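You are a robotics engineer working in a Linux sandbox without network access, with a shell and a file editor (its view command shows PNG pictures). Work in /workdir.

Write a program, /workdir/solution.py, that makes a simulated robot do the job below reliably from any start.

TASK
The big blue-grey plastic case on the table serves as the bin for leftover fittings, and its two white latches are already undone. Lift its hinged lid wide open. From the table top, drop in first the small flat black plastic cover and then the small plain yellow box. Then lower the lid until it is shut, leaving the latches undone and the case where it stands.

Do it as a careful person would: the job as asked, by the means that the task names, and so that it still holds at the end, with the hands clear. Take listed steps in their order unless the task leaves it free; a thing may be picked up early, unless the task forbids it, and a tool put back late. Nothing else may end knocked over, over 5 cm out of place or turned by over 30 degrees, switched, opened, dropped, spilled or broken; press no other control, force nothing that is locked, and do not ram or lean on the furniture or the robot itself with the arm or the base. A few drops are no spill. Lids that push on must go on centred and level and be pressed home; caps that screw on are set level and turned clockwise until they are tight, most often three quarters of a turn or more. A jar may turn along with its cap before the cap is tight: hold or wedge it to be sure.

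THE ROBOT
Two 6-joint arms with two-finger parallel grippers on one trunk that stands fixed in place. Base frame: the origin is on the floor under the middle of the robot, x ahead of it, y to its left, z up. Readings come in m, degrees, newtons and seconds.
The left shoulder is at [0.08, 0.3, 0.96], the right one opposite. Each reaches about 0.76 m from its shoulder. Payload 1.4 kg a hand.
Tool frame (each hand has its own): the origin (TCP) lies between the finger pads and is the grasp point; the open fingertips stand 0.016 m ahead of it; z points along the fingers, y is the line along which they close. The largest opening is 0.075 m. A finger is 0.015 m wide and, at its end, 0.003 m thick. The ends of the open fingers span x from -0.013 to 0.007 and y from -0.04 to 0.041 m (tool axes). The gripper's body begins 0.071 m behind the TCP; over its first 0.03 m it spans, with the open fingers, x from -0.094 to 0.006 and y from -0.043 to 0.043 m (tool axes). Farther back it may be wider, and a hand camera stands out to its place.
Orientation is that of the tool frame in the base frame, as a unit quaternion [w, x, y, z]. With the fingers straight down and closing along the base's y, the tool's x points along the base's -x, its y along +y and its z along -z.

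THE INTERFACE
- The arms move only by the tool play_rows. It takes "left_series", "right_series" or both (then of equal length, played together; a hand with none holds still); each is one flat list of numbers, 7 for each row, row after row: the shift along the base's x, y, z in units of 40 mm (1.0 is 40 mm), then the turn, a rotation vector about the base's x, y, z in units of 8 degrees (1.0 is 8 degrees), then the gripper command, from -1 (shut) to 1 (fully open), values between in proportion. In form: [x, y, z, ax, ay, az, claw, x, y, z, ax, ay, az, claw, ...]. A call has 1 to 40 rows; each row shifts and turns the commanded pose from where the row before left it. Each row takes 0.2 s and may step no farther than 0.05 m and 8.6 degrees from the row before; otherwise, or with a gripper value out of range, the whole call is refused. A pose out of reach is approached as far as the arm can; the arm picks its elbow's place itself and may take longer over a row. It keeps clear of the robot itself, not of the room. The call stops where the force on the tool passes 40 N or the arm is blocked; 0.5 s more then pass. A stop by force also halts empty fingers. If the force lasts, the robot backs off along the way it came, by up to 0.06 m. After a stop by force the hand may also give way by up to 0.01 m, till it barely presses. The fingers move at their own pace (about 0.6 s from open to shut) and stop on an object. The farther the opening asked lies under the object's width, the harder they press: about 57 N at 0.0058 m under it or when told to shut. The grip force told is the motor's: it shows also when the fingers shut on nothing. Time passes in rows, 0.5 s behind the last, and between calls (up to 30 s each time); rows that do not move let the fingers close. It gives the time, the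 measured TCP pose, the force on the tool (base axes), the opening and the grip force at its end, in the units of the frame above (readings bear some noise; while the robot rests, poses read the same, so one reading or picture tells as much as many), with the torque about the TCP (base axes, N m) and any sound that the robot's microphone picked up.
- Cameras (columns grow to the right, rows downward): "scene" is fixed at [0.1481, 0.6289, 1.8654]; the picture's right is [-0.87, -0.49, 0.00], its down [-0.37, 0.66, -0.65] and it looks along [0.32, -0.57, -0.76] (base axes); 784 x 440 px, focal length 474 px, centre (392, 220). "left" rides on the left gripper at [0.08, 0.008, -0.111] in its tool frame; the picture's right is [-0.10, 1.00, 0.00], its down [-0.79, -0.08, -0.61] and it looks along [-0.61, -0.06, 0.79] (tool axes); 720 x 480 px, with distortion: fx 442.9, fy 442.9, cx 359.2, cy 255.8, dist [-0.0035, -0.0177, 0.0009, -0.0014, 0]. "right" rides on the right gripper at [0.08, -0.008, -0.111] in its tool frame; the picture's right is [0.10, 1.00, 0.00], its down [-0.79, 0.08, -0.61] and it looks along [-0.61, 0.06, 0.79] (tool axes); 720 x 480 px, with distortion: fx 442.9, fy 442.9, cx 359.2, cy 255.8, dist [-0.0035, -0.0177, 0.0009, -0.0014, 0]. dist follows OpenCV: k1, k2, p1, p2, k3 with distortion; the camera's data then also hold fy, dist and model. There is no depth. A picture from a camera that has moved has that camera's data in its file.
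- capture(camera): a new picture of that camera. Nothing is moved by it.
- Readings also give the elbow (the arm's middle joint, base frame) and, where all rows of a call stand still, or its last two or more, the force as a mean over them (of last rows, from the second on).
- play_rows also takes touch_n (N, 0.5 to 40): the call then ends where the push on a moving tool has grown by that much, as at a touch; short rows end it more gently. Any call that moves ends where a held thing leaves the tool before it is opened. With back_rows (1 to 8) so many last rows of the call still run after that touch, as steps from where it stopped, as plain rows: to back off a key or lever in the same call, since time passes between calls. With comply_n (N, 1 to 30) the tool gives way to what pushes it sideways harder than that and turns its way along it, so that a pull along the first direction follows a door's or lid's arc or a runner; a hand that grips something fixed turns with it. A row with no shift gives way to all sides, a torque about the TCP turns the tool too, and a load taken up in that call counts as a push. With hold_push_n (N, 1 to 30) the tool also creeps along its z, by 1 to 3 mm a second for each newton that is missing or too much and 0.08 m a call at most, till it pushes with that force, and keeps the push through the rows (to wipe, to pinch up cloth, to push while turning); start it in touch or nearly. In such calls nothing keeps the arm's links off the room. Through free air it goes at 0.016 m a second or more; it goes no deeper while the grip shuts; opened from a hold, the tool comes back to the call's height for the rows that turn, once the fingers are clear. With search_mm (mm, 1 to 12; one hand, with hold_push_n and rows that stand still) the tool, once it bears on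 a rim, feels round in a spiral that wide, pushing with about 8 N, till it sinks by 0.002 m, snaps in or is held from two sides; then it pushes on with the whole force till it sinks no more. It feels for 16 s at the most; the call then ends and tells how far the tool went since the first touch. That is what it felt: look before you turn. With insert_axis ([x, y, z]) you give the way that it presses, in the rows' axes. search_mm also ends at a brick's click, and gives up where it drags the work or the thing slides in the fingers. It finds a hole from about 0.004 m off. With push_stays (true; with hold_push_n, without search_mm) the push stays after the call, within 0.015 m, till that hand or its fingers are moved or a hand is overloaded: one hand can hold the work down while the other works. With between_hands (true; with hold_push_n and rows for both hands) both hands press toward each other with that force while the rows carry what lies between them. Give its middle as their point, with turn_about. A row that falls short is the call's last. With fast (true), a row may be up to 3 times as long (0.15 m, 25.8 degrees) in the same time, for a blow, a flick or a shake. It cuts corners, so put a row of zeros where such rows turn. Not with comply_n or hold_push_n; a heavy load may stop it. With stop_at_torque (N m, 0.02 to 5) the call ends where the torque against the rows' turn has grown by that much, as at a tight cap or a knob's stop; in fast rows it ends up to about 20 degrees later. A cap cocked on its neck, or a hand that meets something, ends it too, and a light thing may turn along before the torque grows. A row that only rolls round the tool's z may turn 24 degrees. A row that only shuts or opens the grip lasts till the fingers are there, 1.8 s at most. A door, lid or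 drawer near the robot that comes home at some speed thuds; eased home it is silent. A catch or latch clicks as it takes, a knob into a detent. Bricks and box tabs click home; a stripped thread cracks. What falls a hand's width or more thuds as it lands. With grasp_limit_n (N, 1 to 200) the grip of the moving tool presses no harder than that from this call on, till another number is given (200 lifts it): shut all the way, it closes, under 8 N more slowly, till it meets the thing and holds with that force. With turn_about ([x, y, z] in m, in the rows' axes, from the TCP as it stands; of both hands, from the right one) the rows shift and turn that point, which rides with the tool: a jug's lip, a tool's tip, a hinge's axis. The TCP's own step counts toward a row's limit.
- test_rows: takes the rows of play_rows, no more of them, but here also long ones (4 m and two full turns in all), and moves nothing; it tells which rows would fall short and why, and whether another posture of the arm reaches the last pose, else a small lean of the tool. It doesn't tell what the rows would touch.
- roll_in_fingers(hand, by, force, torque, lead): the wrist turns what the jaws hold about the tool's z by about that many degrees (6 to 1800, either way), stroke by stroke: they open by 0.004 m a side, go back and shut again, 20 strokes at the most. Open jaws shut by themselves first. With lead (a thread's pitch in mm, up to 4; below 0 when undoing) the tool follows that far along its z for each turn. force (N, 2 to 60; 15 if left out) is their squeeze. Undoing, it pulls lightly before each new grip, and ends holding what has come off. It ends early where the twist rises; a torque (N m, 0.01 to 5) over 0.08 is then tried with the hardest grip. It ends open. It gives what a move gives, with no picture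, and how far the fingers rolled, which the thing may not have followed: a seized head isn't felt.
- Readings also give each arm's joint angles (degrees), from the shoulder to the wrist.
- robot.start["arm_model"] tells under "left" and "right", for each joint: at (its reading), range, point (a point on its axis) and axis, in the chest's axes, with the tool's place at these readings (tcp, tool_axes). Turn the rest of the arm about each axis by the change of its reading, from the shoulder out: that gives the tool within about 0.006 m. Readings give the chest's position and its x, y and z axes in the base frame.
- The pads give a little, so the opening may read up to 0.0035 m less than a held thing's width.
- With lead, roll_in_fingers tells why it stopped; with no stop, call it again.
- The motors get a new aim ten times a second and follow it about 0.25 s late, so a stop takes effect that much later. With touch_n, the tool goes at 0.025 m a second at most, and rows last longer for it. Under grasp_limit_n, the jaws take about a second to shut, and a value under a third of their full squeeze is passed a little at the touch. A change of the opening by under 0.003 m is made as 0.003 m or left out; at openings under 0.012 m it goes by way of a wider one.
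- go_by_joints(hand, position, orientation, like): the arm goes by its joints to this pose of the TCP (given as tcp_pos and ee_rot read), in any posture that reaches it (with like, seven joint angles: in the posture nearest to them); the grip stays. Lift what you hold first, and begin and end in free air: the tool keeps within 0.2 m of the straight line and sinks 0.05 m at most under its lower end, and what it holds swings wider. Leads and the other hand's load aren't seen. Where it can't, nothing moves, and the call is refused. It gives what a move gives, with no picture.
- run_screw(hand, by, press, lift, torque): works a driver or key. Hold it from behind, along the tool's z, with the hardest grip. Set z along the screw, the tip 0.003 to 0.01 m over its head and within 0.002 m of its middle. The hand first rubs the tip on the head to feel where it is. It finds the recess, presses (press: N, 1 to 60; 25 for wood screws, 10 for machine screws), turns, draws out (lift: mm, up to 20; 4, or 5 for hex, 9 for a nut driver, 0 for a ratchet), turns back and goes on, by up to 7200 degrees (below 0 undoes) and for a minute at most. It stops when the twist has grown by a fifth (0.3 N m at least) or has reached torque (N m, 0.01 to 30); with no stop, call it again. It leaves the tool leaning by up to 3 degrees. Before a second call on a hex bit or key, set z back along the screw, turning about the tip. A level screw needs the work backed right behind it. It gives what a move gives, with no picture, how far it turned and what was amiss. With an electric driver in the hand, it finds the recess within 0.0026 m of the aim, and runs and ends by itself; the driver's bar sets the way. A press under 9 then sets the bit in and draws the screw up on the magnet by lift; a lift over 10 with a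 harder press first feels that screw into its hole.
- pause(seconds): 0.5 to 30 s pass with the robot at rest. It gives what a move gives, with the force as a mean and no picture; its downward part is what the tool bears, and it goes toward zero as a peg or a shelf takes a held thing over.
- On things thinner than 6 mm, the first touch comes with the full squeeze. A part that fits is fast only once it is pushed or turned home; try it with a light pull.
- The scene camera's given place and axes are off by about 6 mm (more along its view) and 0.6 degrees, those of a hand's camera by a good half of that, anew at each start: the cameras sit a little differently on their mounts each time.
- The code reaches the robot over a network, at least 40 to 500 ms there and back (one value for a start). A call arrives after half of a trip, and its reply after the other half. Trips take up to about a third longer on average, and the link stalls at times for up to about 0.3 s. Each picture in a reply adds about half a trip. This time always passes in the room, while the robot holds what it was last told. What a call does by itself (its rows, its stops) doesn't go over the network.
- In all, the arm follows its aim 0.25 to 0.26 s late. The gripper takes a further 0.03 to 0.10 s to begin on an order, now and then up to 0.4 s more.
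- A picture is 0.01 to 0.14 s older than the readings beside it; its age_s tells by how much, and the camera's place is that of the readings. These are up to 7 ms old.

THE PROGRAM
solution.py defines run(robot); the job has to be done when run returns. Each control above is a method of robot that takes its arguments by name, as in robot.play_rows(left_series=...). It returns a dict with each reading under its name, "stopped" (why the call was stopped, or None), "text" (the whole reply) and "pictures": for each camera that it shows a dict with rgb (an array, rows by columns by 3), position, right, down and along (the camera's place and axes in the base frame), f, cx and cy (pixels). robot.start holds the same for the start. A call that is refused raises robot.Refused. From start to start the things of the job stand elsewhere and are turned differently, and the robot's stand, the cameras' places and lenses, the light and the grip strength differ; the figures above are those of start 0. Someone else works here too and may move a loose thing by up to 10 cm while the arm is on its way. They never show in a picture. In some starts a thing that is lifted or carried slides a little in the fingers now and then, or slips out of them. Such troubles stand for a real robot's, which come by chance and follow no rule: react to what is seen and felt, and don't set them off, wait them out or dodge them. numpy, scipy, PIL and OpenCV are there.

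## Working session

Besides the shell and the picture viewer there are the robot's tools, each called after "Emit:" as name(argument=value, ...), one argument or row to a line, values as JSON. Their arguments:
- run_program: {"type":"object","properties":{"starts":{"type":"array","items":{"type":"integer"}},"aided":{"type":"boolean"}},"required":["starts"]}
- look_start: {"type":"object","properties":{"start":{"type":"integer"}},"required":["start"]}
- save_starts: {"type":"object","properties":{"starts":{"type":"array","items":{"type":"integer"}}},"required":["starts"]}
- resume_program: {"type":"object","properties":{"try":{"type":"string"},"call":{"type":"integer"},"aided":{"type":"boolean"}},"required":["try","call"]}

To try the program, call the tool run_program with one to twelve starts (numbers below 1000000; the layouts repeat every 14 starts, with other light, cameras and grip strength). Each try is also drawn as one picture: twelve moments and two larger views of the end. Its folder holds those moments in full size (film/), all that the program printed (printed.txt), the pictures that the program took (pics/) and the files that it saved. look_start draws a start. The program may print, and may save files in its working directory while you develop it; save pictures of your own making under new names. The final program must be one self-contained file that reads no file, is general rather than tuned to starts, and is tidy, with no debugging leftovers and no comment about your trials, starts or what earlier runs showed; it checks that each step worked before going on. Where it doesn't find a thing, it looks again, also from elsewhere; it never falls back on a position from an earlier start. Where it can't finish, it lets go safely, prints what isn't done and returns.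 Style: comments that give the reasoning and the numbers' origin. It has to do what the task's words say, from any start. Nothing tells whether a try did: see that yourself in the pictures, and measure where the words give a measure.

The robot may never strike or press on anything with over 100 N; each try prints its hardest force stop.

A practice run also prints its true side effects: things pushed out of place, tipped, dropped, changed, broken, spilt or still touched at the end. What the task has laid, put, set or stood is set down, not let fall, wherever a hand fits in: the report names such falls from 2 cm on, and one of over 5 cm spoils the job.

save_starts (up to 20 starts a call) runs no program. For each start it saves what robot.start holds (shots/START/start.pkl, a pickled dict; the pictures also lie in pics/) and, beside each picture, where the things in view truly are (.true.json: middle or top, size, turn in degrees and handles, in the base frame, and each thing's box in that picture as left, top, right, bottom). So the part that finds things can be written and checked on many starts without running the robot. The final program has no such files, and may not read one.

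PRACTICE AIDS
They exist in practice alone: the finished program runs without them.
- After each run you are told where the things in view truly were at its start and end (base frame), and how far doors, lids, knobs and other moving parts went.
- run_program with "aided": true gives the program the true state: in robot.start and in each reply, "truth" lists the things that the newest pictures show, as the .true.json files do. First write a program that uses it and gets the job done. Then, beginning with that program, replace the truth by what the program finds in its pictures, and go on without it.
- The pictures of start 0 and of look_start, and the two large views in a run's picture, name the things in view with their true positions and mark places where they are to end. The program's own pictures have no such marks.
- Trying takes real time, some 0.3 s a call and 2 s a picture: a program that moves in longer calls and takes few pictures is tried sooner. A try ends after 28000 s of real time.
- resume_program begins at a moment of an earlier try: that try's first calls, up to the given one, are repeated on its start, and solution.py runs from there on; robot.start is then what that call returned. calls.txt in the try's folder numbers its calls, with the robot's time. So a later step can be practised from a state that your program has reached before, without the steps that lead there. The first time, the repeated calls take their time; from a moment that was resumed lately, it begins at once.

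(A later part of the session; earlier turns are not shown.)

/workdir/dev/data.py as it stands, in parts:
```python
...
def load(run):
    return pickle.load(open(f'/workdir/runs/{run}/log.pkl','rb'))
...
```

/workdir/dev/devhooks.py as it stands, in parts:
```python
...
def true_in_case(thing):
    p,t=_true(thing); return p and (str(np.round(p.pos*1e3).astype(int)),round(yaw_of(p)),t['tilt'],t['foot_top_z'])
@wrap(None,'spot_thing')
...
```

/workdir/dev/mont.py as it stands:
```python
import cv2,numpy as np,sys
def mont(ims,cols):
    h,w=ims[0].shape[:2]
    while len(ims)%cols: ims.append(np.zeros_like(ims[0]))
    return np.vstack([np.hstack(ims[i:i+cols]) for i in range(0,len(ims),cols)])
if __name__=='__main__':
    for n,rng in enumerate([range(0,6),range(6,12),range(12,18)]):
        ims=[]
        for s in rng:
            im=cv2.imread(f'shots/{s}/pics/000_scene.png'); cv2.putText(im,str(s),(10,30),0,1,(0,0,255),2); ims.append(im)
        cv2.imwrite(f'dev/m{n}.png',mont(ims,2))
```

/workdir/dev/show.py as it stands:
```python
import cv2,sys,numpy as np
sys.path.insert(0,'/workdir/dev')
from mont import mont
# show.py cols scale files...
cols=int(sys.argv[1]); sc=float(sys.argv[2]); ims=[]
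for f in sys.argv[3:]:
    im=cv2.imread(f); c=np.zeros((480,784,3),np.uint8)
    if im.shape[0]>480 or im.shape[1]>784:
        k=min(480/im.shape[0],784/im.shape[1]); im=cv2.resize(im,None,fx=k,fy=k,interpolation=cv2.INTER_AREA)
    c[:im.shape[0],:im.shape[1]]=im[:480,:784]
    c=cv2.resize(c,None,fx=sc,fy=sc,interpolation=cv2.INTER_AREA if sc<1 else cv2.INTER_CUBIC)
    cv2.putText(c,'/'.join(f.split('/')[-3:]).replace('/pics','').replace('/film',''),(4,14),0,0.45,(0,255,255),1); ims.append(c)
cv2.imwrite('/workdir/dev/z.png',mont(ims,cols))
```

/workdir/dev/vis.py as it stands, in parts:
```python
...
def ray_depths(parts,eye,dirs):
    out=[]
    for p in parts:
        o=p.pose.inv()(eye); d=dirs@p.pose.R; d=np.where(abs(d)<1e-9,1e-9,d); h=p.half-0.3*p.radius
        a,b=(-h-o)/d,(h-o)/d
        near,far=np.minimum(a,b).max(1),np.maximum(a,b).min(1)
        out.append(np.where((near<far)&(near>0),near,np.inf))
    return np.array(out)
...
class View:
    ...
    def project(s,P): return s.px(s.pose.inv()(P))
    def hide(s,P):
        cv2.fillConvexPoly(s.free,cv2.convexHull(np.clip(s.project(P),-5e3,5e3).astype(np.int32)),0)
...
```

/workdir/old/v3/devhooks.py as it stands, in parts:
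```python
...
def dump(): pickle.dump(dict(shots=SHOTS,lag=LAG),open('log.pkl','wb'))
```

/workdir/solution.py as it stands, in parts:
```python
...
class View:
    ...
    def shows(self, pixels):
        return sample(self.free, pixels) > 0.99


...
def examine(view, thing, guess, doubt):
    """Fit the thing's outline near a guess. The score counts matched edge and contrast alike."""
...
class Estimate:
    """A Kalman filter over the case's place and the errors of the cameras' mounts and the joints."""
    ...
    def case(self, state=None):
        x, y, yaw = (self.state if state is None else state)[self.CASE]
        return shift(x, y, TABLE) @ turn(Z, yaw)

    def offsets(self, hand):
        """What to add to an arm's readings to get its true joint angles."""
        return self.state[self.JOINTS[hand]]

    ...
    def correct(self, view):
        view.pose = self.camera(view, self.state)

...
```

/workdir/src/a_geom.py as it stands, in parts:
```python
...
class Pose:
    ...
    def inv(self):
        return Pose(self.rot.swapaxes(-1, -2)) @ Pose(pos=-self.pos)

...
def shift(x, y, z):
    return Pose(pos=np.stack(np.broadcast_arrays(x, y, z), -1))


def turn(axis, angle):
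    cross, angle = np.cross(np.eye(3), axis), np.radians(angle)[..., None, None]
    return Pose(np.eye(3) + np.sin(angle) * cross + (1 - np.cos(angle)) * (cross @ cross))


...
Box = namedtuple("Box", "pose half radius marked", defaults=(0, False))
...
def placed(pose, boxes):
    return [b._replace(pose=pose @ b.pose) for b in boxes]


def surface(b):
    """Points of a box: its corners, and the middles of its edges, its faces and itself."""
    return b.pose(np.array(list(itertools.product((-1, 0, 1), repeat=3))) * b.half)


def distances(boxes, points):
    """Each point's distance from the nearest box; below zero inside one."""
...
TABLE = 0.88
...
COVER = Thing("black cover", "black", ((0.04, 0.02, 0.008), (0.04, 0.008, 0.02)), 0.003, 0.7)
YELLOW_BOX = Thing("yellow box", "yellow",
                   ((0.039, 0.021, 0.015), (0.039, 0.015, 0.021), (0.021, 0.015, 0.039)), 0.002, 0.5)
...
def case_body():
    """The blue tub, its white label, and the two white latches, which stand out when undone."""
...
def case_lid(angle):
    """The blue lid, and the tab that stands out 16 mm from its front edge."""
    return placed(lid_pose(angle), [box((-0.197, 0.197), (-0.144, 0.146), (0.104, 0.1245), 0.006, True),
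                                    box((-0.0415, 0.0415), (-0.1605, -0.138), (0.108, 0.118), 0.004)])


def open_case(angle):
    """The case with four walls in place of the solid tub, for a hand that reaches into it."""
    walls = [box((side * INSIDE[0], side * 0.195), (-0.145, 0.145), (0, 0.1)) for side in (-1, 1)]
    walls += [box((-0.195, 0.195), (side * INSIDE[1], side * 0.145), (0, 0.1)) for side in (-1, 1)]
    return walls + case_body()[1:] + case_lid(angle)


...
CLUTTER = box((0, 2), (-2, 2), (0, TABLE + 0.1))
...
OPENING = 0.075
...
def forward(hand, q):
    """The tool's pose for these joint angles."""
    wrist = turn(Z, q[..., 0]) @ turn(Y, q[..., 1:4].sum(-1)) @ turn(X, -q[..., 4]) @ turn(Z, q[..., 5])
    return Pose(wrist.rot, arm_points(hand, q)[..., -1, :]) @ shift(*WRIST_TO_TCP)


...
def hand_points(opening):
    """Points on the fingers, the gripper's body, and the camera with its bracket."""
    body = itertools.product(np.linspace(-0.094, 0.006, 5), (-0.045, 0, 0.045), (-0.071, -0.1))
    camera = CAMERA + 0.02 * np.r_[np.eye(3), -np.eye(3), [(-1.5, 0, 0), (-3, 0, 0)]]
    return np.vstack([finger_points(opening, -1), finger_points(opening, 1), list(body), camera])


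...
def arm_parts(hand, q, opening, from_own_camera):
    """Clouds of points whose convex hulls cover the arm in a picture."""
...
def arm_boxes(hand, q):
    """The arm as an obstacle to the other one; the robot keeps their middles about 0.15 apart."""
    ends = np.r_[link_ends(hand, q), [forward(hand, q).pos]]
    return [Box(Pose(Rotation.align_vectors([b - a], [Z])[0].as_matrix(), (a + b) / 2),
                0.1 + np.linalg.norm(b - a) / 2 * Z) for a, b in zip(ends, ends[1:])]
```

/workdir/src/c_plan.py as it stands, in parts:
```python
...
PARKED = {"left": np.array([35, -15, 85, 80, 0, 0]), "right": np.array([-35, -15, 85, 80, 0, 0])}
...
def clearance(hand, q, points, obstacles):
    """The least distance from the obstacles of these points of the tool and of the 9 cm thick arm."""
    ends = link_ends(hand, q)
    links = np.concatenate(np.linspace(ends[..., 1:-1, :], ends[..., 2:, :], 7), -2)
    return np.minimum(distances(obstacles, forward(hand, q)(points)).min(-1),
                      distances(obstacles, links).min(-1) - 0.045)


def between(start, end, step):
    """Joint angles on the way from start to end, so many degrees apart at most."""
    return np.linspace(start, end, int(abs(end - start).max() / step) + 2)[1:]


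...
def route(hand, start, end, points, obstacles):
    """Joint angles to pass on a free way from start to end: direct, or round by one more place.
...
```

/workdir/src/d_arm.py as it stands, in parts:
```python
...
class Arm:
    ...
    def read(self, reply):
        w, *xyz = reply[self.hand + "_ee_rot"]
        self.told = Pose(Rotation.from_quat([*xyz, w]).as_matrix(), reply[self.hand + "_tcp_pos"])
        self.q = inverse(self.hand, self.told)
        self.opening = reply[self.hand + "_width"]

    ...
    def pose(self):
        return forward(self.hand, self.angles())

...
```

```bash
cd /workdir; md5sum solution.py; ls shots | wc -l; cat > dev/t_yel3.py <<'EOF'
import sys,json,glob,os
import cv2,numpy as np
sys.path.insert(0,'/workdir/dev')
from mont import mont
rows=[]
for d in sorted(glob.glob('shots/*'),key=lambda s:int(s.split('/')[1])):
    out=[d.split('/')[1]]
    for cam in ('scene','left','right'):
        im=cv2.imread(f'{d}/pics/000_{cam}.png')[...,::-1].astype(np.float32)
        l=np.log(cv2.GaussianBlur(im,(0,0),0.8)+12); r,g,b=l.transpose(2,0,1)
        grey=(abs(b-r)<0.3)&(g>np.median(g))
        out.append(f"{cam[0]} med{np.median(im[...,1]):4.0f} p95{np.percentile(im[...,1],95):4.0f} b-r{np.median((b-r)[grey]):+.2f} g-r{np.median((g-r)[grey]):+.2f}")
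    print(' | '.join(out))
EOF
python3 dev/t_yel3.py
```

```text
8f54a08c803f76526bb65e450eeacbdf  solution.py
60
0 | s med 102 p95 196 b-r+0.03 g-r+0.03 | l med 107 p95 177 b-r-0.03 g-r+0.00 | r med  81 p95 173 b-r+0.01 g-r+0.02
1 | s med 106 p95 187 b-r-0.04 g-r-0.01 | l med  94 p95 172 b-r-0.12 g-r-0.04 | r med  75 p95 167 b-r-0.03 g-r-0.00
2 | s med  96 p95 171 b-r-0.10 g-r-0.05 | l med 104 p95 187 b-r-0.04 g-r-0.01 | r med  83 p95 178 b-r-0.01 g-r+0.01
3 | s med 102 p95 183 b-r-0.02 g-r-0.00 | l med 121 p95 196 b-r-0.04 g-r-0.01 | r med  79 p95 171 b-r-0.07 g-r-0.04
4 | s med  95 p95 176 b-r-0.00 g-r+0.01 | l med 120 p95 189 b-r-0.03 g-r-0.01 | r med  80 p95 163 b-r-0.05 g-r-0.03
5 | s med  94 p95 153 b-r-0.02 g-r-0.00 | l med 110 p95 172 b-r-0.04 g-r-0.02 | r med  82 p95 160 b-r-0.02 g-r-0.00
6 | s med 124 p95 203 b-r-0.03 g-r-0.00 | l med 116 p95 198 b-r-0.07 g-r-0.02 | r med 102 p95 206 b-r-0.03 g-r-0.00
7 | s med 101 p95 173 b-r-0.08 g-r-0.07 | l med  94 p95 173 b-r-0.06 g-r-0.03 | r med  81 p95 178 b-r-0.04 g-r-0.02
8 | s med 112 p95 176 b-r-0.01 g-r+0.02 | l med 101 p95 183 b-r-0.02 g-r+0.01 | r med  68 p95 156 b-r-0.06 g-r-0.01
9 | s med 126 p95 199 b-r-0.05 g-r-0.02 | l med 129 p95 183 b-r-0.07 g-r-0.02 | r med  94 p95 172 b-r-0.07 g-r-0.03
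10 | s med 131 p95 188 b-r-0.03 g-r-0.02 | l med 108 p95 186 b-r-0.04 g-r-0.01 | r med  94 p95 198 b-r-0.03 g-r-0.01
11 | s med 123 p95 189 b-r-0.01 g-r+0.01 | l med 121 p95 191 b-r-0.07 g-r-0.04 | r med 107 p95 204 b-r+0.02 g-r+0.02
12 | s med 119 p95 179 b-r-0.05 g-r-0.03 | l med  95 p95 165 b-r-0.08 g-r-0.03 | r med  88 p95 185 b-r-0.02 g-r+0.03
13 | s med 107 p95 159 b-r-0.06 g-r-0.03 | l med 135 p95 217 b-r-0.09 g-r-0.03 | r med  92 p95 187 b-r-0.06 g-r-0.02
14 | s med 107 p95 183 b-r-0.04 g-r-0.03 | l med 100 p95 164 b-r-0.05 g-r-0.01 | r med  88 p95 175 b-r-0.04 g-r-0.01
15 | s med  98 p95 179 b-r-0.08 g-r-0.01 | l med 107 p95 200 b-r-0.09 g-r-0.02 | r med  82 p95 169 b-r-0.02 g-r+0.01
16 | s med 114 p95 183 b-r-0.04 g-r-0.00 | l med 104 p95 186 b-r-0.15 g-r-0.07 | r med  79 p95 167 b-r-0.02 g-r+0.01
17 | s med 116 p95 193 b-r+0.01 g-r+0.01 | l med 124 p95 207 b-r-0.02 g-r-0.00 | r med  99 p95 173 b-r-0.01 g-r-0.01
18 | s med 125 p95 193 b-r+0.01 g-r+0.01 | l med 133 p95 201 b-r-0.03 g-r-0.00 | r med  94 p95 186 b-r-0.04 g-r-0.02
19 | s med  87 p95 168 b-r-0.16 g-r-0.07 | l med  99 p95 177 b-r-0.15 g-r-0.05 | r med  82 p95 163 b-r-0.18 g-r-0.07
5000 | s med  94 p95 171 b-r-0.06 g-r-0.02 | l med 101 p95 172 b-r-0.10 g-r-0.04 | r med  95 p95 210 b-r-0.11 g-r-0.05
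5001 | s med 102 p95 181 b-r-0.02 g-r+0.00 | l med 104 p95 173 b-r-0.06 g-r-0.02 | r med  94 p95 199 b-r-0.01 g-r+0.00
5002 | s med 115 p95 195 b-r+0.06 g-r+0.03 | l med  99 p95 168 b-r-0.05 g-r-0.04 | r med  80 p95 161 b-r+0.04 g-r-0.01
5003 | s med 117 p95 196 b-r-0.15 g-r-0.09 | l med 117 p95 175 b-r-0.10 g-r-0.05 | r med 104 p95 195 b-r-0.10 g-r-0.05
5004 | s med 153 p95 239 b-r-0.02 g-r-0.03 | l med 105 p95 185 b-r-0.04 g-r-0.01 | r med  75 p95 162 b-r-0.07 g-r-0.04
5005 | s med 145 p95 213 b-r-0.05 g-r-0.02 | l med 128 p95 217 b-r-0.01 g-r-0.00 | r med  93 p95 196 b-r-0.03 g-r-0.00
5006 | s med 136 p95 211 b-r-0.02 g-r-0.01 | l med 119 p95 185 b-r-0.01 g-r+0.01 | r med 100 p95 188 b-r+0.01 g-r+0.02
5007 | s med 111 p95 181 b-r-0.01 g-r-0.00 | l med 121 p95 195 b-r-0.07 g-r-0.02 | r med  86 p95 190 b-r-0.01 g-r+0.00
5008 | s med 122 p95 199 b-r-0.00 g-r+0.02 | l med 136 p95 205 b-r-0.06 g-r-0.01 | r med 100 p95 197 b-r-0.05 g-r-0.01
5009 | s med  98 p95 162 b-r-0.28 g-r-0.18 | l med 117 p95 195 b-r-0.05 g-r-0.01 | r med  80 p95 172 b-r-0.07 g-r-0.02
5010 | s med 102 p95 174 b-r-0.02 g-r-0.00 | l med  93 p95 167 b-r-0.09 g-r-0.03 | r med  78 p95 185 b-r-0.00 g-r+0.02
5011 | s med 120 p95 196 b-r-0.12 g-r-0.06 | l med 125 p95 191 b-r-0.08 g-r-0.03 | r med  94 p95 185 b-r-0.08 g-r-0.04
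5012 | s med 111 p95 179 b-r-0.11 g-r-0.04 | l med 106 p95 183 b-r-0.15 g-r-0.05 | r med  97 p95 193 b-r-0.11 g-r-0.02
5013 | s med  99 p95 182 b-r-0.04 g-r-0.02 | l med 100 p95 180 b-r-0.09 g-r-0.04 | r med  77 p95 169 b-r+0.13 g-r+0.09
5014 | s med 127 p95 192 b-r-0.11 g-r-0.04 | l med 103 p95 177 b-r-0.10 g-r-0.03 | r med  93 p95 181 b-r-0.13 g-r-0.06
5015 | s med 112 p95 186 b-r-0.02 g-r+0.00 | l med 136 p95 214 b-r-0.08 g-r-0.02 | r med 105 p95 203 b-r-0.12 g-r-0.07
5016 | s med  89 p95 172 b-r-0.10 g-r-0.04 | l med 111 p95 177 b-r-0.05 g-r+0.01 | r med  87 p95 169 b-r-0.11 g-r-0.04
5017 | s med 102 p95 186 b-r-0.02 g-r-0.01 | l med 118 p95 180 b-r-0.10 g-r-0.04 | r med  98 p95 193 b-r-0.02 g-r+0.00
5018 | s med 130 p95 203 b-r+0.03 g-r+0.03 | l med 140 p95 221 b-r+0.06 g-r+0.06 | r med 112 p95 198 b-r-0.03 g-r-0.01
5019 | s med  94 p95 172 b-r+0.00 g-r-0.00 | l med 127 p95 200 b-r-0.03 g-r+0.00 | r med  85 p95 190 b-r+0.06 g-r+0.05
5020 | s med 122 p95 209 b-r-0.04 g-r-0.01 | l med 106 p95 180 b-r-0.06 g-r-0.01 | r med  85 p95 170 b-r-0.06 g-r-0.02
5021 | s med 106 p95 184 b-r+0.04 g-r+0.05 | l med 137 p95 209 b-r-0.11 g-r-0.05 | r med  82 p95 178 b-r-0.10 g-r-0.05
5022 | s med  86 p95 180 b-r-0.06 g-r-0.01 | l med 101 p95 186 b-r-0.10 g-r-0.03 | r med  69 p95 173 b-r-0.02 g-r+0.01
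5023 | s med 125 p95 197 b-r-0.01 g-r-0.00 | l med 130 p95 199 b-r-0.09 g-r-0.05 | r med 114 p95 205 b-r-0.06 g-r-0.04
5024 | s med  94 p95 174 b-r-0.03 g-r-0.02 | l med 112 p95 178 b-r-0.04 g-r-0.02 | r med  70 p95 166 b-r+0.01 g-r+0.01
5025 | s med  91 p95 172 b-r-0.07 g-r-0.03 | l med  99 p95 171 b-r-0.10 g-r-0.04 | r med  85 p95 176 b-r-0.09 g-r-0.04
5026 | s med  98 p95 177 b-r-0.00 g-r-0.01 | l med 112 p95 190 b-r-0.06 g-r-0.03 | r med  75 p95 163 b-r-0.04 g-r-0.03
5027 | s med 103 p95 193 b-r-0.06 g-r-0.02 | l med 124 p95 223 b-r-0.10 g-r-0.03 | r med  75 p95 177 b-r-0.09 g-r-0.05
5028 | s med 126 p95 199 b-r-0.03 g-r-0.02 | l med 123 p95 180 b-r-0.09 g-r-0.04 | r med 102 p95 201 b-r-0.08 g-r-0.04
5029 | s med 120 p95 199 b-r+0.09 g-r+0.06 | l med 119 p95 192 b-r+0.03 g-r+0.02 | r med 103 p95 190 b-r+0.05 g-r+0.04
5030 | s med 107 p95 185 b-r-0.01 g-r+0.00 | l med 126 p95 197 b-r-0.03 g-r+0.00 | r med  95 p95 181 b-r-0.07 g-r-0.03
5031 | s med  98 p95 172 b-r-0.12 g-r-0.06 | l med 111 p95 179 b-r-0.08 g-r-0.03 | r med  95 p95 172 b-r-0.03 g-r+0.01
5032 | s med 136 p95 186 b-r-0.01 g-r-0.01 | l med 102 p95 169 b-r-0.06 g-r-0.02 | r med 108 p95 211 b-r-0.05 g-r-0.03
5033 | s med  85 p95 156 b-r-0.08 g-r-0.04 | l med  96 p95 174 b-r-0.16 g-r-0.06 | r med  82 p95 181 b-r-0.07 g-r-0.02
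5034 | s med 106 p95 200 b-r-0.00 g-r-0.00 | l med 113 p95 189 b-r-0.02 g-r-0.01 | r med  75 p95 172 b-r+0.00 g-r+0.01
5035 | s med 104 p95 190 b-r-0.01 g-r-0.02 | l med 112 p95 191 b-r-0.08 g-r-0.04 | r med  82 p95 192 b-r+0.04 g-r+0.01
5036 | s med 127 p95 206 b-r-0.05 g-r-0.02 | l med 114 p95 185 b-r-0.07 g-r-0.02 | r med 101 p95 197 b-r-0.08 g-r-0.05
5037 | s med 114 p95 190 b-r-0.03 g-r-0.01 | l med  95 p95 165 b-r-0.07 g-r-0.03 | r med  94 p95 185 b-r+0.00 g-r+0.01
5038 | s med  97 p95 183 b-r-0.08 g-r-0.03 | l med 117 p95 199 b-r-0.07 g-r-0.01 | r med  65 p95 163 b-r-0.09 g-r-0.03
5039 | s med 119 p95 219 b-r-0.04 g-r-0.02 | l med 110 p95 188 b-r-0.03 g-r-0.00 | r med  87 p95 180 b-r-0.03 g-r-0.01
```

Emit:
run_program(
  starts=[116],
  aided=true,
)

```text
start 116: the program ran to its end; ended at 427 s after 178 calls; force stops 0; side effects: none; picture: runs/025_start116/film.png
truly, at the start (base frame, m): hinge case lid middle [0.57, 0.109, 0.994], turned to -0.0 degrees (shut 0.0, open 100.0); stay cover middle [0.404, -0.172, 0.888], turned -165.0 degrees; hinge case middle [0.57, 0.11, 0.93], turned -30.0 degrees; bit box middle [0.41, -0.06, 0.919], turned -180.0 degrees; hinge case right latch middle [0.574, -0.103, 0.952], turned to 80.0 degrees (shut 0.0, open 80.0); hinge case left latch middle [0.384, 0.007, 0.952], turned to 80.0 degrees (shut 0.0, open 80.0); socket parts drawer middle [0.524, 0.107, 0.749], slid to 0.0 (shut 0.0, open 0.372); breakers drawer middle [0.524, 0.562, 0.749], slid to 0.0 (shut 0.0, open 0.372); insulating tape middle [0.79, -0.11, 0.889], turned -90.0 degrees
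truly, at the end (base frame, m): hinge case lid middle [0.57, 0.109, 0.994], turned to -0.0 degrees (shut 0.0, open 100.0); stay cover middle [0.525, 0.203, 0.899], turned -26.0 degrees; hinge case middle [0.57, 0.11, 0.93], turned -30.0 degrees; bit box middle [0.654, 0.087, 0.904], turned -117.0 degrees; cup hinge middle [0.509, 0.252, 0.895], turned -36.0 degrees; cup hinge middle [0.464, 0.174, 0.895], turned -28.0 degrees; cup hinge middle [0.419, 0.096, 0.895], turned -29.0 degrees; cup hinge middle [0.613, 0.191, 0.895], turned -24.0 degrees
truly, parts that move: hinge case lid turns from 0 (shut) to 100 (open) degrees: -0 at the start, -0 to 95.7 on the way, -0 at the end; hinge case right latch turns from 0 (shut) to 80 (open) degrees: 80 at the start, 80 to 80 on the way, 80 at the end; hinge case left latch turns from 0 (shut) to 80 (open) degrees: 80 at the start, 80 to 80 on the way, 80 at the end; socket parts drawer slides from 0 (shut) to 372 (open) mm: 0 at the start, 0 to 0 on the way, 0 at the end; breakers drawer slides from 0 (shut) to 372 (open) mm: 0 at the start, 0 to 0 on the way, 0 at the end; pipe bender lever turns from 0 (shut) to 100 (open) degrees: 0 at the start, 0 to 0 on the way, 0 at the end
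Trouble: the right arm was stopped: stopped in row 3 (right hand): the held thing left the tool; the commanded pose is now the measured one.
Done: the cover and the box are in the case, and its lid is shut.
```

```bash
cd /workdir; cut -c1-220 runs/025_start116/log.txt | grep -v '^lead'
```

```text
LOOK 1 scene seen 0.0 true -0.0 0.99 blue 102
LOOK 2 right seen 0.0 true -0.0 0.86 blue 115
LOOK 3 left seen 0.0 true -0.0 0.86 blue 98
LOOK 4 left seen 0.0 true -0.0 0.97 dark blue 78
LOOK 5 right seen 0.0 true -0.0 0.82 dark blue 155
LOOK 6 right seen 0.0 true -0.0 0.79 dark blue 147
LOOK 7 left seen 24.6 true 24.1 0.91 blue 90
LOOK 8 scene seen 94.0 true 94.9 0.94 blue 130
LOOK 9 right seen 94.0 true 94.9 0.85 blue 67
FIND yellow (0.83, 78, '[ -55 -227   37]', -153, 'err', '[-2  0 -2]', -3, 0)
LOOK 10 left seen None true 94.9 0.76 blue 19
FIND yellow (0.75, 78, '[ -61 -225   35]', 30, 'err', '[-7  2 -4]', 0, 0)
LOOK 11 right seen 94.0 true 94.9 0.72 blue 48
FIND black (0.85, 16, '[   3 -324   15]', 43, 'err', '[6 3 7]', -2, 0)
LOOK 12 right seen 94.0 true 94.9 0.83 blue 49
FIND black (0.84, 16, '[   0 -330    9]', 44, 'err', '[ 3 -3  1]', -1, 0)
PLAN ('right', 1, 27, 40)
PRE 13 [-13.7  -7.1   8.5   0.4] (0.93, 16, '[  -5 -337   24]', 44, 'err', '[ -2 -10  16]', -1, 0)
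STOP 70 stopped in row 3 (right hand): the held thing left the tool; the commanded pose is now the measured one | ['stopped in row 3 (right hand): the held thing left the tool; the commanded pose is now the measured one'
LET GO ['  File "solution.py", line 906, in play', '    raise Stopped(f"the {self.hand} arm was stopped: {reply[\'stopped\'] or \'out of reach\'}")', '<run_path>.Stopped: the right arm was stopped: stopped in row 3 (righ
LOOK 14 scene seen 94.0 true 94.9 0.93 blue 129
LOOK 15 right seen 94.0 true 94.9 0.78 blue 49
FIND yellow None
LOOK 16 right seen 94.0 true 94.9 0.87 blue 62
FIND yellow (0.66, 78, '[ -54 -229   39]', 31, 'err', '[ 0 -2  0]', 1, 0)
LOOK 17 left seen None true 95.7 0.71 blue 24
FIND yellow (0.71, 78, '[ -58 -227   38]', 31, 'err', '[-5  0 -1]', 1, 0)
LOOK 18 right seen 94.0 true 95.7 0.86 blue 43
FIND black (0.89, 16, '[   2 -332   10]', 43, 'err', '[ 3 -3  2]', -1, 0)
LOOK 19 right seen None true 95.7 0.73 dark blue 37
FIND black (0.96, 16, '[  -4 -335   18]', 44, 'err', '[-3 -7 10]', 0, 0)
PLAN ('right', 1, 25, 40)
PRE 20 [ 2.2  1.9 -9.3  0.2] (0.98, 16, '[  -3 -333    9]', 44, 'err', '[-2 -4  1]', 0, 0)
GRIP 39.7
GRIP 39.7
GRIP 0.0
CARRY True [-74.  -1.  60.]
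LOOK 21 right seen 94.0 true 95.7 0.77 blue 43
FIND yellow (0.62, 78, '[ -54 -229   40]', 30, 'err', '[-1 -2  1]', 0, 0)
LOOK 22 left seen None true 95.7 0.92 dark blue 12
FIND yellow (0.77, 78, '[ -58 -225   35]', 30, 'err', '[-4  2 -4]', 0, 0)
PLAN ('right', 17, 28, 42)
PRE 23 [ 1.8 -5.9 -0.  -1.4] (0.92, 78, '[ -53 -229   35]', 29, 'err', '[ 0 -2 -4]', -1, 0)
GRIP 42.6
GRIP 42.6
GRIP 0.0
CARRY True [86. 25. 63.]
LOOK 24 right seen 94.0 true 95.7 0.9 blue 171
LOOK 25 left seen 94.0 true 95.7 0.91 blue 153
LOOK 26 right seen 17.0 true 16.8 0.67 blue 93
LOOK 27 right seen 17.0 true 16.6 0.74 blue 105
LOOK 28 scene seen 0.0 true -0.0 0.96 blue 101
LOOK 29 right seen 0.0 true -0.0 0.89 blue 157
```

```bash
cd /workdir; sed -n 60,76p runs/025_start116/calls.txt; ls runs/025_start116/film; for d in runs/010_start* runs/011_start* runs/018_* runs/020*; do echo -n "$d: "; grep LOOK $d/log.txt | awk '{for(i=1;i<=NF;i++) if($i=="true" && $(i+1)>85) printf "%s ", $(i+1)}' | tr ' ' '\n' | uniq | tr '\n' ' '; echo; done; python3 dev/show.py 3 0.8 runs/025_start116/v12.jpg runs/025_start116/v13.jpg runs/025_start116/v18.jpg runs/025_start116/v19.jpg runs/025_start116/v20.jpg runs/025_start116/v15.jpg
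```

```text
60 148.0 s play_rows
61 150.2 s play_rows
62 151.3 s pause
63 151.4 s capture
64 152.6 s play_rows
65 153.8 s play_rows
66 154.7 s play_rows
67 155.5 s play_rows
68 156.3 s play_rows
69 157.1 s play_rows
70 159.7 s play_rows
71 161.6 s play_rows
72 164.2 s play_rows
73 167.2 s play_rows
74 168.3 s pause
75 168.4 s capture
76 173.7 s play_rows
00_0s.png
01_22s.png
02_41s.png
03_65s.png
04_91s.png
05_117s.png
06_160s.png
07_182s.png
08_236s.png
09_297s.png
10_355s.png
11_427s.png
runs/010_start0: 95.8 
runs/010_start1: 96.8 
runs/010_start19: 94.7 94.8 
runs/010_start2: 95.5 95.6 
runs/010_start3: 95.1 
runs/010_start4: 95.1 95.2 
runs/011_start11: 95.6 95.7 
runs/011_start12: 96.6 
runs/011_start13: 96.9 97.5 98.3 
runs/011_start19: 94.5 94.6 
runs/011_start6: 97.0 97.1 
runs/011_start7: 96.2 96.3 
runs/011_start8: 96.6 96.7 
runs/011_start9: 96.9 
runs/018_start10: 97.1 97.9 
runs/018_start2: 95.3 94.9 
runs/018_start5: 96.7 93.5 
runs/020_start103: 96.0 
runs/020_start105: 95.7 95.8 
runs/020_start19: 95.4 
runs/020_start7: 96.3 
```

View /workdir/dev/z.png

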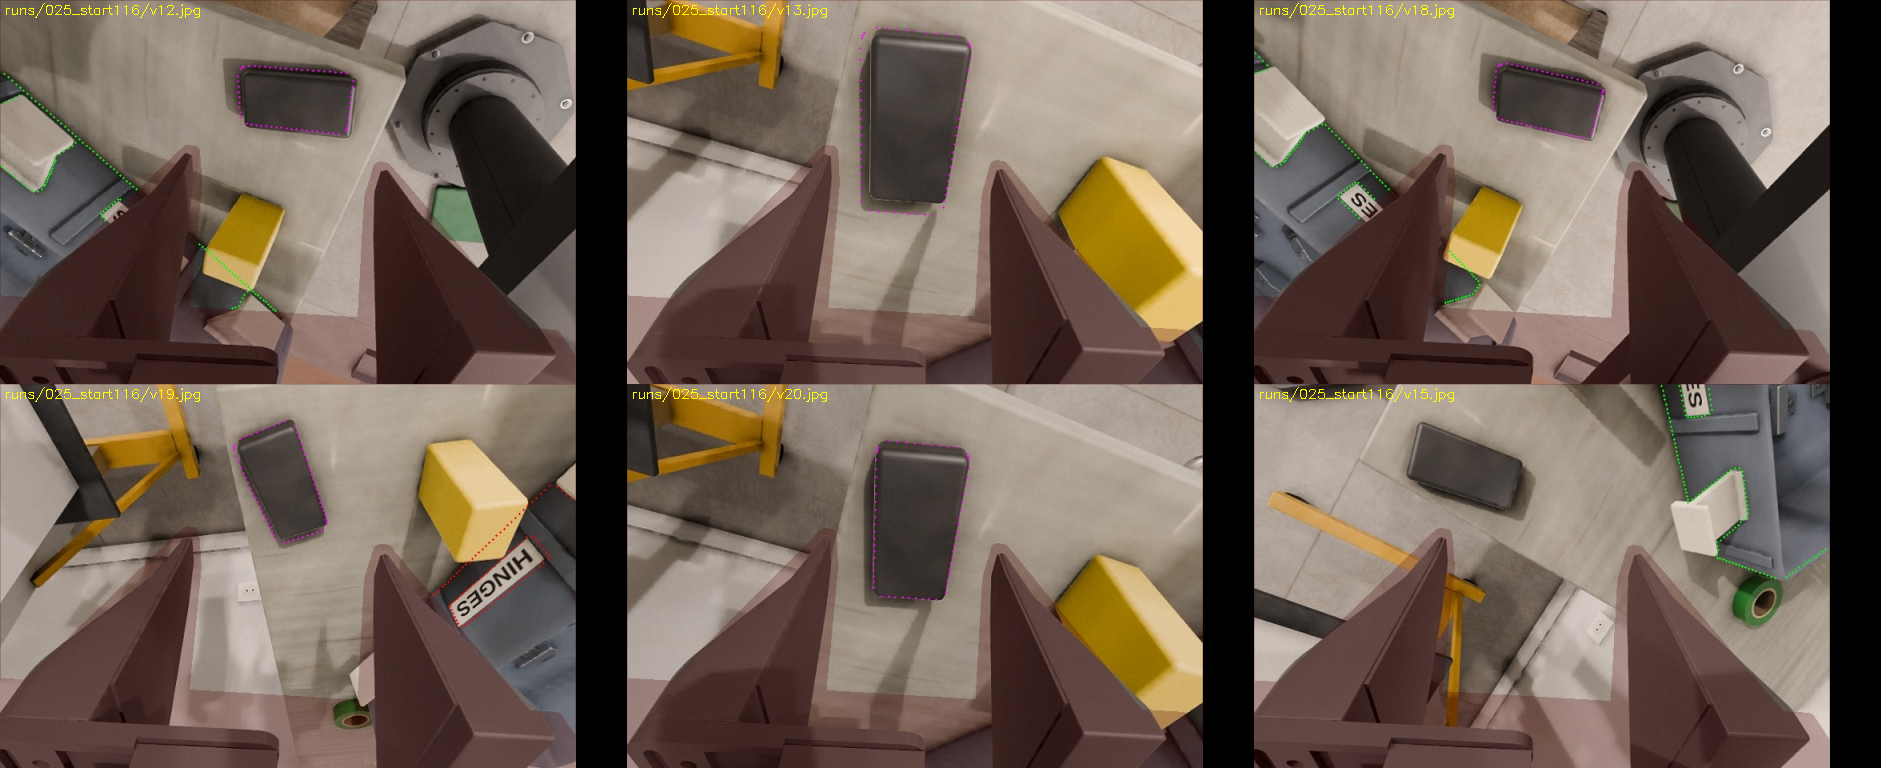

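```bash
cd /workdir; for d in runs/011_start13 runs/018_start10; do echo $d; grep -v '^lead' $d/log.txt | cut -c1-110 | awk '/LOOK 8/{p=1} p' | grep -v FIND | head -32; done; echo; grep -h '^PRE' runs/01[0-8]*/log.txt runs/02*/log.txt | grep ', 16,' | sed 's/.*(\(0\.[0-9]*\|1.0\), 16,.*err., .\[\(.*\)\].,.*/\1 \2/' | awk '{print $4}' | sort -n | uniq -c | tr '\n' ';'
```

```text
runs/011_start13
LOOK 8 scene seen 96.0 true 96.9 0.97 blue 135
LOOK 9 right seen 96.0 true 96.9 0.86 blue 68
LOOK 10 left seen None true 96.9 0.81 blue 25
LOOK 11 right seen 96.0 true 96.9 0.77 blue 64
LOOK 12 right seen 96.0 true 96.9 0.85 blue 61
LOOK 13 right seen 96.0 true 96.9 0.91 blue 70
PLAN ('right', 3, 21, 40)
PRE 14 [-1.1  0.9  1.7  0.6] (0.98, 16, '[   4 -336    9]', 67, 'err', '[ 0 -3  1]', 1, 0)
GRIP 39.7
GRIP 39.5
GRIP 0.0
CARRY True [-64. -33.  55.]
LOOK 15 right seen 96.0 true 96.9 0.71 blue 69
LOOK 16 left seen None true 97.5 0.63 blue 22
PLAN ('right', 5, 33, 42)
PRE 17 [ 1.1  0.2  2.5 -0.6] (0.99, 78, '[ -55 -229   42]', 29, 'err', '[-2 -2  3]', -1, 0)
GRIP 41.8
GRIP 41.8
GRIP 0.0
CARRY True [ 25. -33.  79.]
LOOK 18 right seen 96.0 true 98.3 0.92 blue 173
LOOK 19 left seen 96.0 true 98.3 0.84 blue 139
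LOOK 20 right seen 19.0 true 18.8 0.73 blue 107
LOOK 21 right seen 19.0 true 18.7 0.79 blue 89
LOOK 22 scene seen 0.0 true -0.0 0.99 blue 86
LOOK 23 right seen 0.0 true -0.0 0.98 blue 172
runs/018_start10
LOOK 8 scene seen 98.0 true 97.1 0.97 blue 149
LOOK 9 left seen 98.0 true 97.1 0.99 blue 169
LOOK 10 scene seen 98.0 true 97.9 0.98 blue 150
LOOK 11 right seen 98.0 true 97.9 0.82 blue 64
LOOK 12 left seen None true 97.9 0.0 blue 0
LOOK 13 right seen 98.0 true 97.9 0.62 blue 53
LOOK 14 right seen 98.0 true 97.9 0.81 blue 57
LOOK 15 right seen 98.0 true 97.9 0.76 blue 44
PLAN ('left', 16, 4, 40)
PRE 16 [ 5.9 -5.3 -3.4  0.6] (0.83, 16, '[  68 -292    7]', 175, 'err', '[ 4 -3 -1]', 1, 0)
GRIP 40.8
GRIP 40.5
GRIP 0.0
CARRY True [-17. -57.  43.]
LOOK 17 left seen 98.0 true 97.9 0.9 blue 45
LOOK 18 right seen 98.0 true 97.9 0.79 blue 62
PLAN ('left', 29, 22, 42)
PRE 19 [-1.5  0.7  0.1 -0. ] (0.96, 78, '[ -53 -228   37]', 30, 'err', '[ 1 -1 -2]', 0, 0)
GRIP 42.8
GRIP 42.5
GRIP 0.0
CARRY True [-4. 44. 55.]
LOOK 20 right seen 98.0 true 97.9 0.84 blue 152
LOOK 21 left seen 98.0 true 97.9 0.97 blue 169
LOOK 22 right seen 18.0 true 17.9 0.86 blue 126
LOOK 23 right seen 18.0 true 17.8 0.89 blue 107
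INJECTED in lead hook 28.550377632297884 6
LET GO ["    old(job,arm,hold,start,(start+end)/2,pace); note('INJECTED in lead',hold.__name__,start,end); arm
LOOK 24 scene seen 0.0 true -0.0 1.0 blue 97
LOOK 25 scene seen 0.0 true -0.0 1.0 blue 97
LOOK 26 right seen 0.0 true -0.0 0.98 blue 160

      1 -9;      1 -8;      1 -5;      3 -4;      1 -3;      8 -2;      4 -1;      4 0;      5 1;      1 2;      1 3;      3 4;      1 5;      1 8;      1 11;      1 14;      1 16;
```

```bash
cd /workdir; cat > dev/t_graze.py <<'EOF'
import sys,pickle
sys.path.insert(0,'/workdir')
exec(''.join(open(f'/workdir/src/{n}.py').read() for n in ('a_geom','b_vision','c_plan','d_arm','e_job')))
np.set_printoptions(precision=1,suppress=True,linewidth=170)
for run in sys.argv[1:]:
    shots=pickle.load(open(f'/workdir/runs/{run}/log.pkl','rb'))['shots']
    for i,d in enumerate(shots):
        if d['name']!='left' or not d['lid'] or d['lid']<80: continue
        e=Estimate(); e.state=d['state']; lid=d['truth']['hinge case lid']['now']
        goal=d['q']+e.offsets('left'); pts=hand_points(OPENING)
        obst=placed(e.case(),open_case(d['lid']))+[CLUTTER]+arm_boxes('right',PARKED['right'])
        stops=[PARKED['left'],*route('left',PARKED['left'].astype(float),goal,pts,obst)]
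        path=np.concatenate([between(a,b,2) for a,b in zip(stops,stops[1:])])
        L=placed(e.case(),case_lid(lid)); dist=distances(L,forward('left',path)(pts)); k,j=np.unravel_index(dist.argmin(),dist.shape)
        print(run,i+1,'lid',lid,'vias',len(stops)-2,'goal',goal,'min',round(dist.min()*1e3),'at',k,'/',len(path),'pt',pts[j]*1e3,'all',round(clearance('left',path,pts,L).min()*1e3))
EOF
python3 dev/t_graze.py 025_start116 011_start13 018_start10 011_start11 011_start12 020_start103 020_start105
```

```text
025_start116 10 lid 94.9 vias 0 goal [-60.6  30.5  40.5  93.   21.1  74.1] min 27 at 17 / 48 pt [-94.   60.5 -62. ] all 27
025_start116 17 lid 95.7 vias 0 goal [-24.   38.2  38.1  93.8 -33.4 -62.8] min 22 at 12 / 32 pt [-94.  -37.5 -62. ] all 22
025_start116 22 lid 95.7 vias 0 goal [-58.5  29.6  45.4  87.7  16.9  71.8] min 28 at 16 / 47 pt [-94.   60.5 -62. ] all 28
025_start116 25 lid 95.7 vias 0 goal [-18.2 -18.8  84.7  75.4  -7.3   9.5] min 106 at 17 / 27 pt [-94.   60.5 -62. ] all 106
011_start13 10 lid 96.9 vias 0 goal [-60.   29.7  41.6  92.8  21.1  73.9] min 34 at 16 / 48 pt [-94.   60.5 -62. ] all 34
011_start13 16 lid 97.5 vias 0 goal [-23.8  38.4  37.6  94.3 -33.5 -63.2] min 26 at 16 / 32 pt [-94.   37.5 -62. ] all 26
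011_start13 19 lid 98.3 vias 0 goal [-17.2 -18.5  84.3  76.1  -7.6   9.4] min 111 at 17 / 27 pt [-94.   60.5 -62. ] all 111
018_start10 9 lid 97.1 vias 0 goal [ 10.  -17.3  82.8  82.3 -24.2  32.2] min 134 at 10 / 17 pt [-94.   60.5 -62. ] all 134
018_start10 12 lid 97.9 vias 0 goal [-57.   27.7  51.9  93.9  26.7  58.8] min 89 at 12 / 46 pt [-94.   60.5 -62. ] all 89
018_start10 16 lid 97.9 vias 0 goal [-42.9  49.7  28.7  75.    5.8 -11.4] min 47 at 12 / 39 pt [-94.   60.5 -62. ] all 47
018_start10 17 lid 97.9 vias 0 goal [-54.7  26.3  51.3  93.3  24.   49.1] min 89 at 12 / 45 pt [-94.   60.5 -62. ] all 89
018_start10 19 lid 97.9 vias 0 goal [-40.3  35.3  40.6  94.2  -0.6  50.6] min 71 at 11 / 38 pt [-94.   60.5 -62. ] all 71
018_start10 21 lid 97.9 vias 0 goal [  9.9 -17.4  83.   82.  -24.6  33.1] min 136 at 10 / 17 pt [-94.   60.5 -62. ] all 136
011_start11 10 lid 95.6 vias 0 goal [-57.6  22.8  56.1  85.9  21.2  73.3] min 56 at 14 / 47 pt [-94.   60.5 -62. ] all 56
011_start11 14 lid 95.6 vias 0 goal [-66.5  55.4  27.8  90.2  29.  103.1] min 24 at 14 / 52 pt [-94.   60.5 -62. ] all 24
011_start11 16 lid 95.6 vias 0 goal [-58.6  25.1  53.1  79.3  10.7  79.9] min 51 at 14 / 47 pt [-94.   60.5 -62. ] all 51
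011_start11 17 lid 95.6 vias 0 goal [-66.9  55.8  26.5  93.8  31.3  96.1] min 25 at 14 / 51 pt [-94.   60.5 -62. ] all 25
011_start11 20 lid 95.6 vias 0 goal [-67.   55.3  27.1  91.9  30.8  98.6] min 24 at 14 / 52 pt [-94.   60.5 -62. ] all 24
011_start11 22 lid 95.7 vias 0 goal [-58.9  31.4  44.1  94.3  23.2  63.2] min 51 at 15 / 47 pt [-94.   60.5 -62. ] all 51
011_start11 25 lid 95.7 vias 0 goal [ -4.5 -19.5  84.7  78.2 -15.9  19.9] min 118 at 12 / 20 pt [-94.   60.5 -62. ] all 118
011_start12 10 lid 96.6 vias 0 goal [-58.1  21.6  52.5  90.7  21.2  72.6] min 59 at 14 / 47 pt [-94.   60.5 -62. ] all 59
011_start12 13 lid 96.6 vias 0 goal [-53.7  48.3  32.5  71.4  18.2 -32.1] min 20 at 15 / 45 pt [-94.   60.5 -62. ] all 20
011_start12 15 lid 96.6 vias 0 goal [-45.5  30.2  43.5  78.8   5.2  83.1] min 35 at 13 / 42 pt [-94.   60.5 -62. ] all 35
011_start12 16 lid 96.6 vias 0 goal [-45.7  49.8  32.1  68.4  14.6 -24.7] min 8 at 15 / 41 pt [-94.   60.5 -62. ] all 8
011_start12 17 lid 96.6 vias 0 goal [-57.4  28.4  46.4  93.4  20.2  72.8] min 52 at 14 / 47 pt [-94.   60.5 -62. ] all 52
011_start12 21 lid 96.6 vias 0 goal [ -3.1 -20.3  85.4  78.7 -16.3  20.2] min 118 at 12 / 20 pt [-94.   60.5 -62. ] all 118
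020_start103 21 lid 96.0 vias 0 goal [-52.9  47.1  42.3  49.4  21.8 -24. ] min -9 at 18 / 44 pt [-9.  40.5 16. ] all -9
020_start103 23 lid 96.0 vias 0 goal [-56.5  31.1  41.   91.3  10.9  68.7] min 17 at 16 / 46 pt [-94.   60.5 -62. ] all 17
020_start103 26 lid 96.0 vias 0 goal [-19.2 -20.7  86.5  74.9  -7.2   8.4] min 103 at 17 / 28 pt [-94.   60.5 -62. ] all 103
020_start105 10 lid 95.7 vias 0 goal [-57.2  23.   55.7  86.   21.3  72.9] min 60 at 14 / 47 pt [-94.   60.5 -62. ] all 60
020_start105 23 lid 95.8 vias 0 goal [-57.1  27.5  50.9  89.   21.4  71.7] min 57 at 14 / 47 pt [-94.   60.5 -62. ] all 57
020_start105 27 lid 95.8 vias 0 goal [ -3.7 -18.3  84.9  77.3 -16.4  20.3] min 119 at 12 / 20 pt [-94.   60.5 -62. ] all 119
```

```bash
cd /workdir; cp -r src old/v5; cat > dev/ds.py <<'EOF'
"""dataset of hand views with a thing on the table (camera pose from the estimate, thing from truth)"""
import sys,pickle,glob,os
import numpy as np
SRC=os.environ.get('SRC','/workdir/src')
exec(''.join(open(f'{SRC}/{n}.py').read() for n in ('a_geom','b_vision','c_plan','d_arm','e_job')),globals())
np.set_printoptions(precision=2,suppress=True,linewidth=170)
NAMES={'black':'stay cover','yellow':'bit box'}
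def true_box(d,thing):
    t=d['truth'].get(NAMES[thing.colour]); c=d['truth'].get('hinge case')
    if not t or not c: return None
    e=Estimate(); e.state=d['state']
    rel=(shift(*c['centre'][:2],TABLE)@turn(Z,c['yaw'])).inv()@shift(*t['centre'])@turn(Z,t['yaw'])
    if t['tilt']!=0 or abs(t['foot_top_z'][0]-TABLE)>0.002: return None
    return Box(e.case()@rel,np.array(t['size'])/2,thing.radius,True)
def make_view(d,change=None):
    pic=dict(d['pic']); rgb=cv2.imdecode(pic['rgb'],1); pic['rgb']=change(rgb) if change else rgb
    v=View(pic,d['name'],d['q']); e=Estimate(); e.state=d['state'].copy(); e.spread=d['spread'].copy(); e.correct(v)
    for a,(q,o) in d['arms'].items():
        for part in arm_parts(a,q+e.offsets(a),o,a==d['name']): v.hide(part)
    v.rgb=pic['rgb']
    return v,e
def shots(pattern=('01[01578]*','02*')):
    for p in pattern:
        for f in sorted(glob.glob(f'/workdir/runs/{p}/log.pkl')):
            S=pickle.load(open(f,'rb'))['shots']
            for i,d in enumerate(S):
                if 'arms' in d and 'spread' in d and len(d['state'])==33: yield f.split('/')[-2],i+1,d
EOF
cat > dev/mkds.py <<'EOF'
exec(open('/workdir/dev/ds.py').read())
out=[]
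for run,n,d in shots():
    if d['name']=='scene' or not d['lid'] or d['lid']<80: continue
    v,e=make_view(d); rec=dict(run=run,n=n,d=d,vis={})
    scen=placed(e.case(),case_body()+case_lid(d['lid']))
    for th in (COVER,YELLOW_BOX):
        b=true_box(d,th)
        if b is None: rec['vis'][th.colour]=None; continue
        pts=surface(b); px=v.project(pts)
        share=(v.shows(px)&(ray_depths(scen,v.pose.pos,pts).min(0)>1)&(v.pose.inv()(pts)[:,2]>0.05)).mean()
        rec['vis'][th.colour]=(share,np.linalg.norm(b.pose.pos-v.pose.pos))
    out.append(rec)
pickle.dump(out,open('/workdir/dev/ds.pkl','wb'))
for c in NAMES:
    x=np.array([r['vis'][c] for r in out if r['vis'][c]]); print(c,len(out),len(x),'full',((x[:,0]>0.95)&(x[:,1]<0.42)).sum(),'near',((x[:,0]>0.9)&(x[:,1]<0.225)).sum())
print(sorted({r['run'] for r in out}))
EOF
time python3 dev/mkds.py; ls -la dev/ds.pkl
```

```text
black 376 234 full 143 near 44
yellow 376 312 full 146 near 23
['010_start0', '010_start1', '010_start19', '010_start2', '010_start3', '010_start4', '011_start11', '011_start12', '011_start13', '011_start19', '011_start6', '011_start7', '011_start8', '011_start9', '017_start2', '017_start7', '018_start10', '018_start2', '018_start5', '020_start103', '020_start105', '020_start19', '020_start7', '025_start116']
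-rw-r--r-- 1 agent agent 173137522 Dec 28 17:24 dev/ds.pkl
real	0m18.495s
user	0m17.890s
sys	0m0.935s
```

```bash
cd /workdir; cat > dev/t_yel4.py <<'EOF'
exec(open('/workdir/dev/ds.py').read())
D=pickle.load(open('/workdir/dev/ds.pkl','rb'))
rows=[]
for r in D:
    vis=r['vis']['yellow']
    if not vis or vis[0]<0.95 or vis[1]>0.42: continue
    v,e=make_view(r['d']); b=true_box(r['d'],YELLOW_BOX); seen=examine(v,YELLOW_BOX,b,0.008)
    hull=cv2.convexHull(v.project(surface(seen.box)).astype(np.int32)); m=np.zeros(v.free.shape,np.uint8); cv2.fillConvexPoly(m,hull,1)
    ins=cv2.erode(m,np.ones((13,13)))>0; ring=(cv2.dilate(m,np.ones((45,45)))>0)&~(cv2.dilate(m,np.ones((17,17)))>0)&(v.free>0)
    im=cv2.GaussianBlur(v.rgb.astype(np.float32),(0,0),0.8)+12; L=np.log(im); R,G,B=L.transpose(2,0,1)
    grey=(abs(B-R)<0.35)&(G>np.median(G)); cast=np.median((L-G[...,None])[grey],0)
    W=im/np.exp(cast); lin=np.minimum(W[...,0],W[...,1])-W[...,2]; lg=np.minimum(R-cast[0],G)-(B-cast[2])
    rows.append((np.percentile(lin[ins],10),r['run'],r['n'],round(float(seen.score),2),np.percentile(lin[ins],[10,50,90]).round(),np.percentile(lin[ring],[50,90,99]).round(),np.percentile(lg[ins],[10,50,90]),np.percentile(lg[ring],[50,90,99])))
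rows.sort(key=lambda r:r[0])
for r in rows[:14]+rows[60:63]+rows[-3:]: print(*r[1:])
print('ring lin 90/99 worst',np.sort([r[5][1] for r in rows])[-8:],np.sort([r[5][2] for r in rows])[-8:])
print('ring log 90/99 worst',np.sort([r[7][1] for r in rows])[-8:],np.sort([r[7][2] for r in rows])[-8:])
EOF
time python3 dev/t_yel4.py
```

```text
025_start116 21 0.64 [28. 59. 62.] [ 6.  9. 11.] [0.14 0.38 0.49] [0.05 0.08 0.1 ]
025_start116 19 0.68 [ 32.  61. 107.] [ 5.  9. 12.] [0.16 0.37 1.31] [0.04 0.08 0.1 ]
018_start10 17 0.96 [ 50.  86. 111.] [ 5.  8. 11.] [0.43 0.93 2.05] [0.05 0.07 0.09]
011_start19 21 0.97 [ 56.  93. 100.] [ 5.  8. 11.] [0.34 0.87 1.08] [0.05 0.09 0.12]
020_start19 11 0.98 [57. 89. 97.] [ 4.  8. 11.] [0.38 0.9  1.21] [0.05 0.09 0.11]
010_start19 10 0.97 [ 57.  98. 106.] [ 6. 10. 13.] [0.39 1.07 2.12] [0.08 0.11 0.13]
025_start116 12 0.93 [ 58. 117. 119.] [ 4.  9. 11.] [0.37 1.94 2.2 ] [0.03 0.09 0.11]
025_start116 9 0.84 [ 59. 117. 120.] [ 4.  8. 11.] [0.37 1.71 2.1 ] [0.03 0.09 0.11]
017_start7 35 1.0 [ 59. 110. 112.] [5. 7. 8.] [1.13 2.14 2.26] [0.07 0.09 0.12]
011_start19 11 0.98 [ 60.  97. 105.] [ 5.  9. 12.] [0.36 0.88 1.03] [0.05 0.09 0.11]
017_start7 27 1.0 [ 60. 108. 116.] [6. 8. 9.] [1.54 2.08 2.27] [0.06 0.1  0.13]
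018_start10 12 0.94 [ 60. 105. 108.] [ 5.  8. 10.] [0.44 1.85 2.2 ] [0.06 0.08 0.09]
025_start116 17 0.71 [ 61.  71. 113.] [ 5.  9. 12.] [0.38 0.48 2.07] [0.03 0.09 0.11]
018_start5 12 0.98 [ 61.  96. 107.] [ 5.  8. 10.] [1.05 1.79 2.22] [0.05 0.09 0.11]
018_start5 18 0.93 [ 82. 101. 110.] [4. 6. 8.] [0.68 2.1  2.25] [0.03 0.07 0.1 ]
011_start9 10 0.94 [82. 92. 96.] [ 8. 11. 12.] [0.88 0.97 1.57] [0.07 0.11 0.13]
018_start5 11 0.85 [ 82. 103. 111.] [2. 4. 8.] [0.69 2.13 2.26] [0.02 0.06 0.08]
017_start2 17 0.92 [116. 131. 134.] [ 8. 12. 14.] [1.9  2.2  2.33] [0.09 0.12 0.14]
017_start7 26 0.98 [119. 123. 127.] [ 6.  8. 10.] [1.46 2.07 2.18] [0.07 0.1  0.12]
011_start11 23 1.0 [122. 140. 146.] [ 9. 14. 16.] [1.59 2.37 2.5 ] [0.07 0.14 0.17]
ring lin 90/99 worst [12. 12. 12. 12. 12. 13. 14. 14.] [15. 15. 15. 15. 15. 16. 16. 16.]
ring log 90/99 worst [0.13 0.13 0.14 0.14 0.14 0.14 0.14 0.15] [0.15 0.16 0.16 0.16 0.17 0.18 0.18 0.19]
real	0m23.575s
user	0m23.287s
sys	0m0.672s
```

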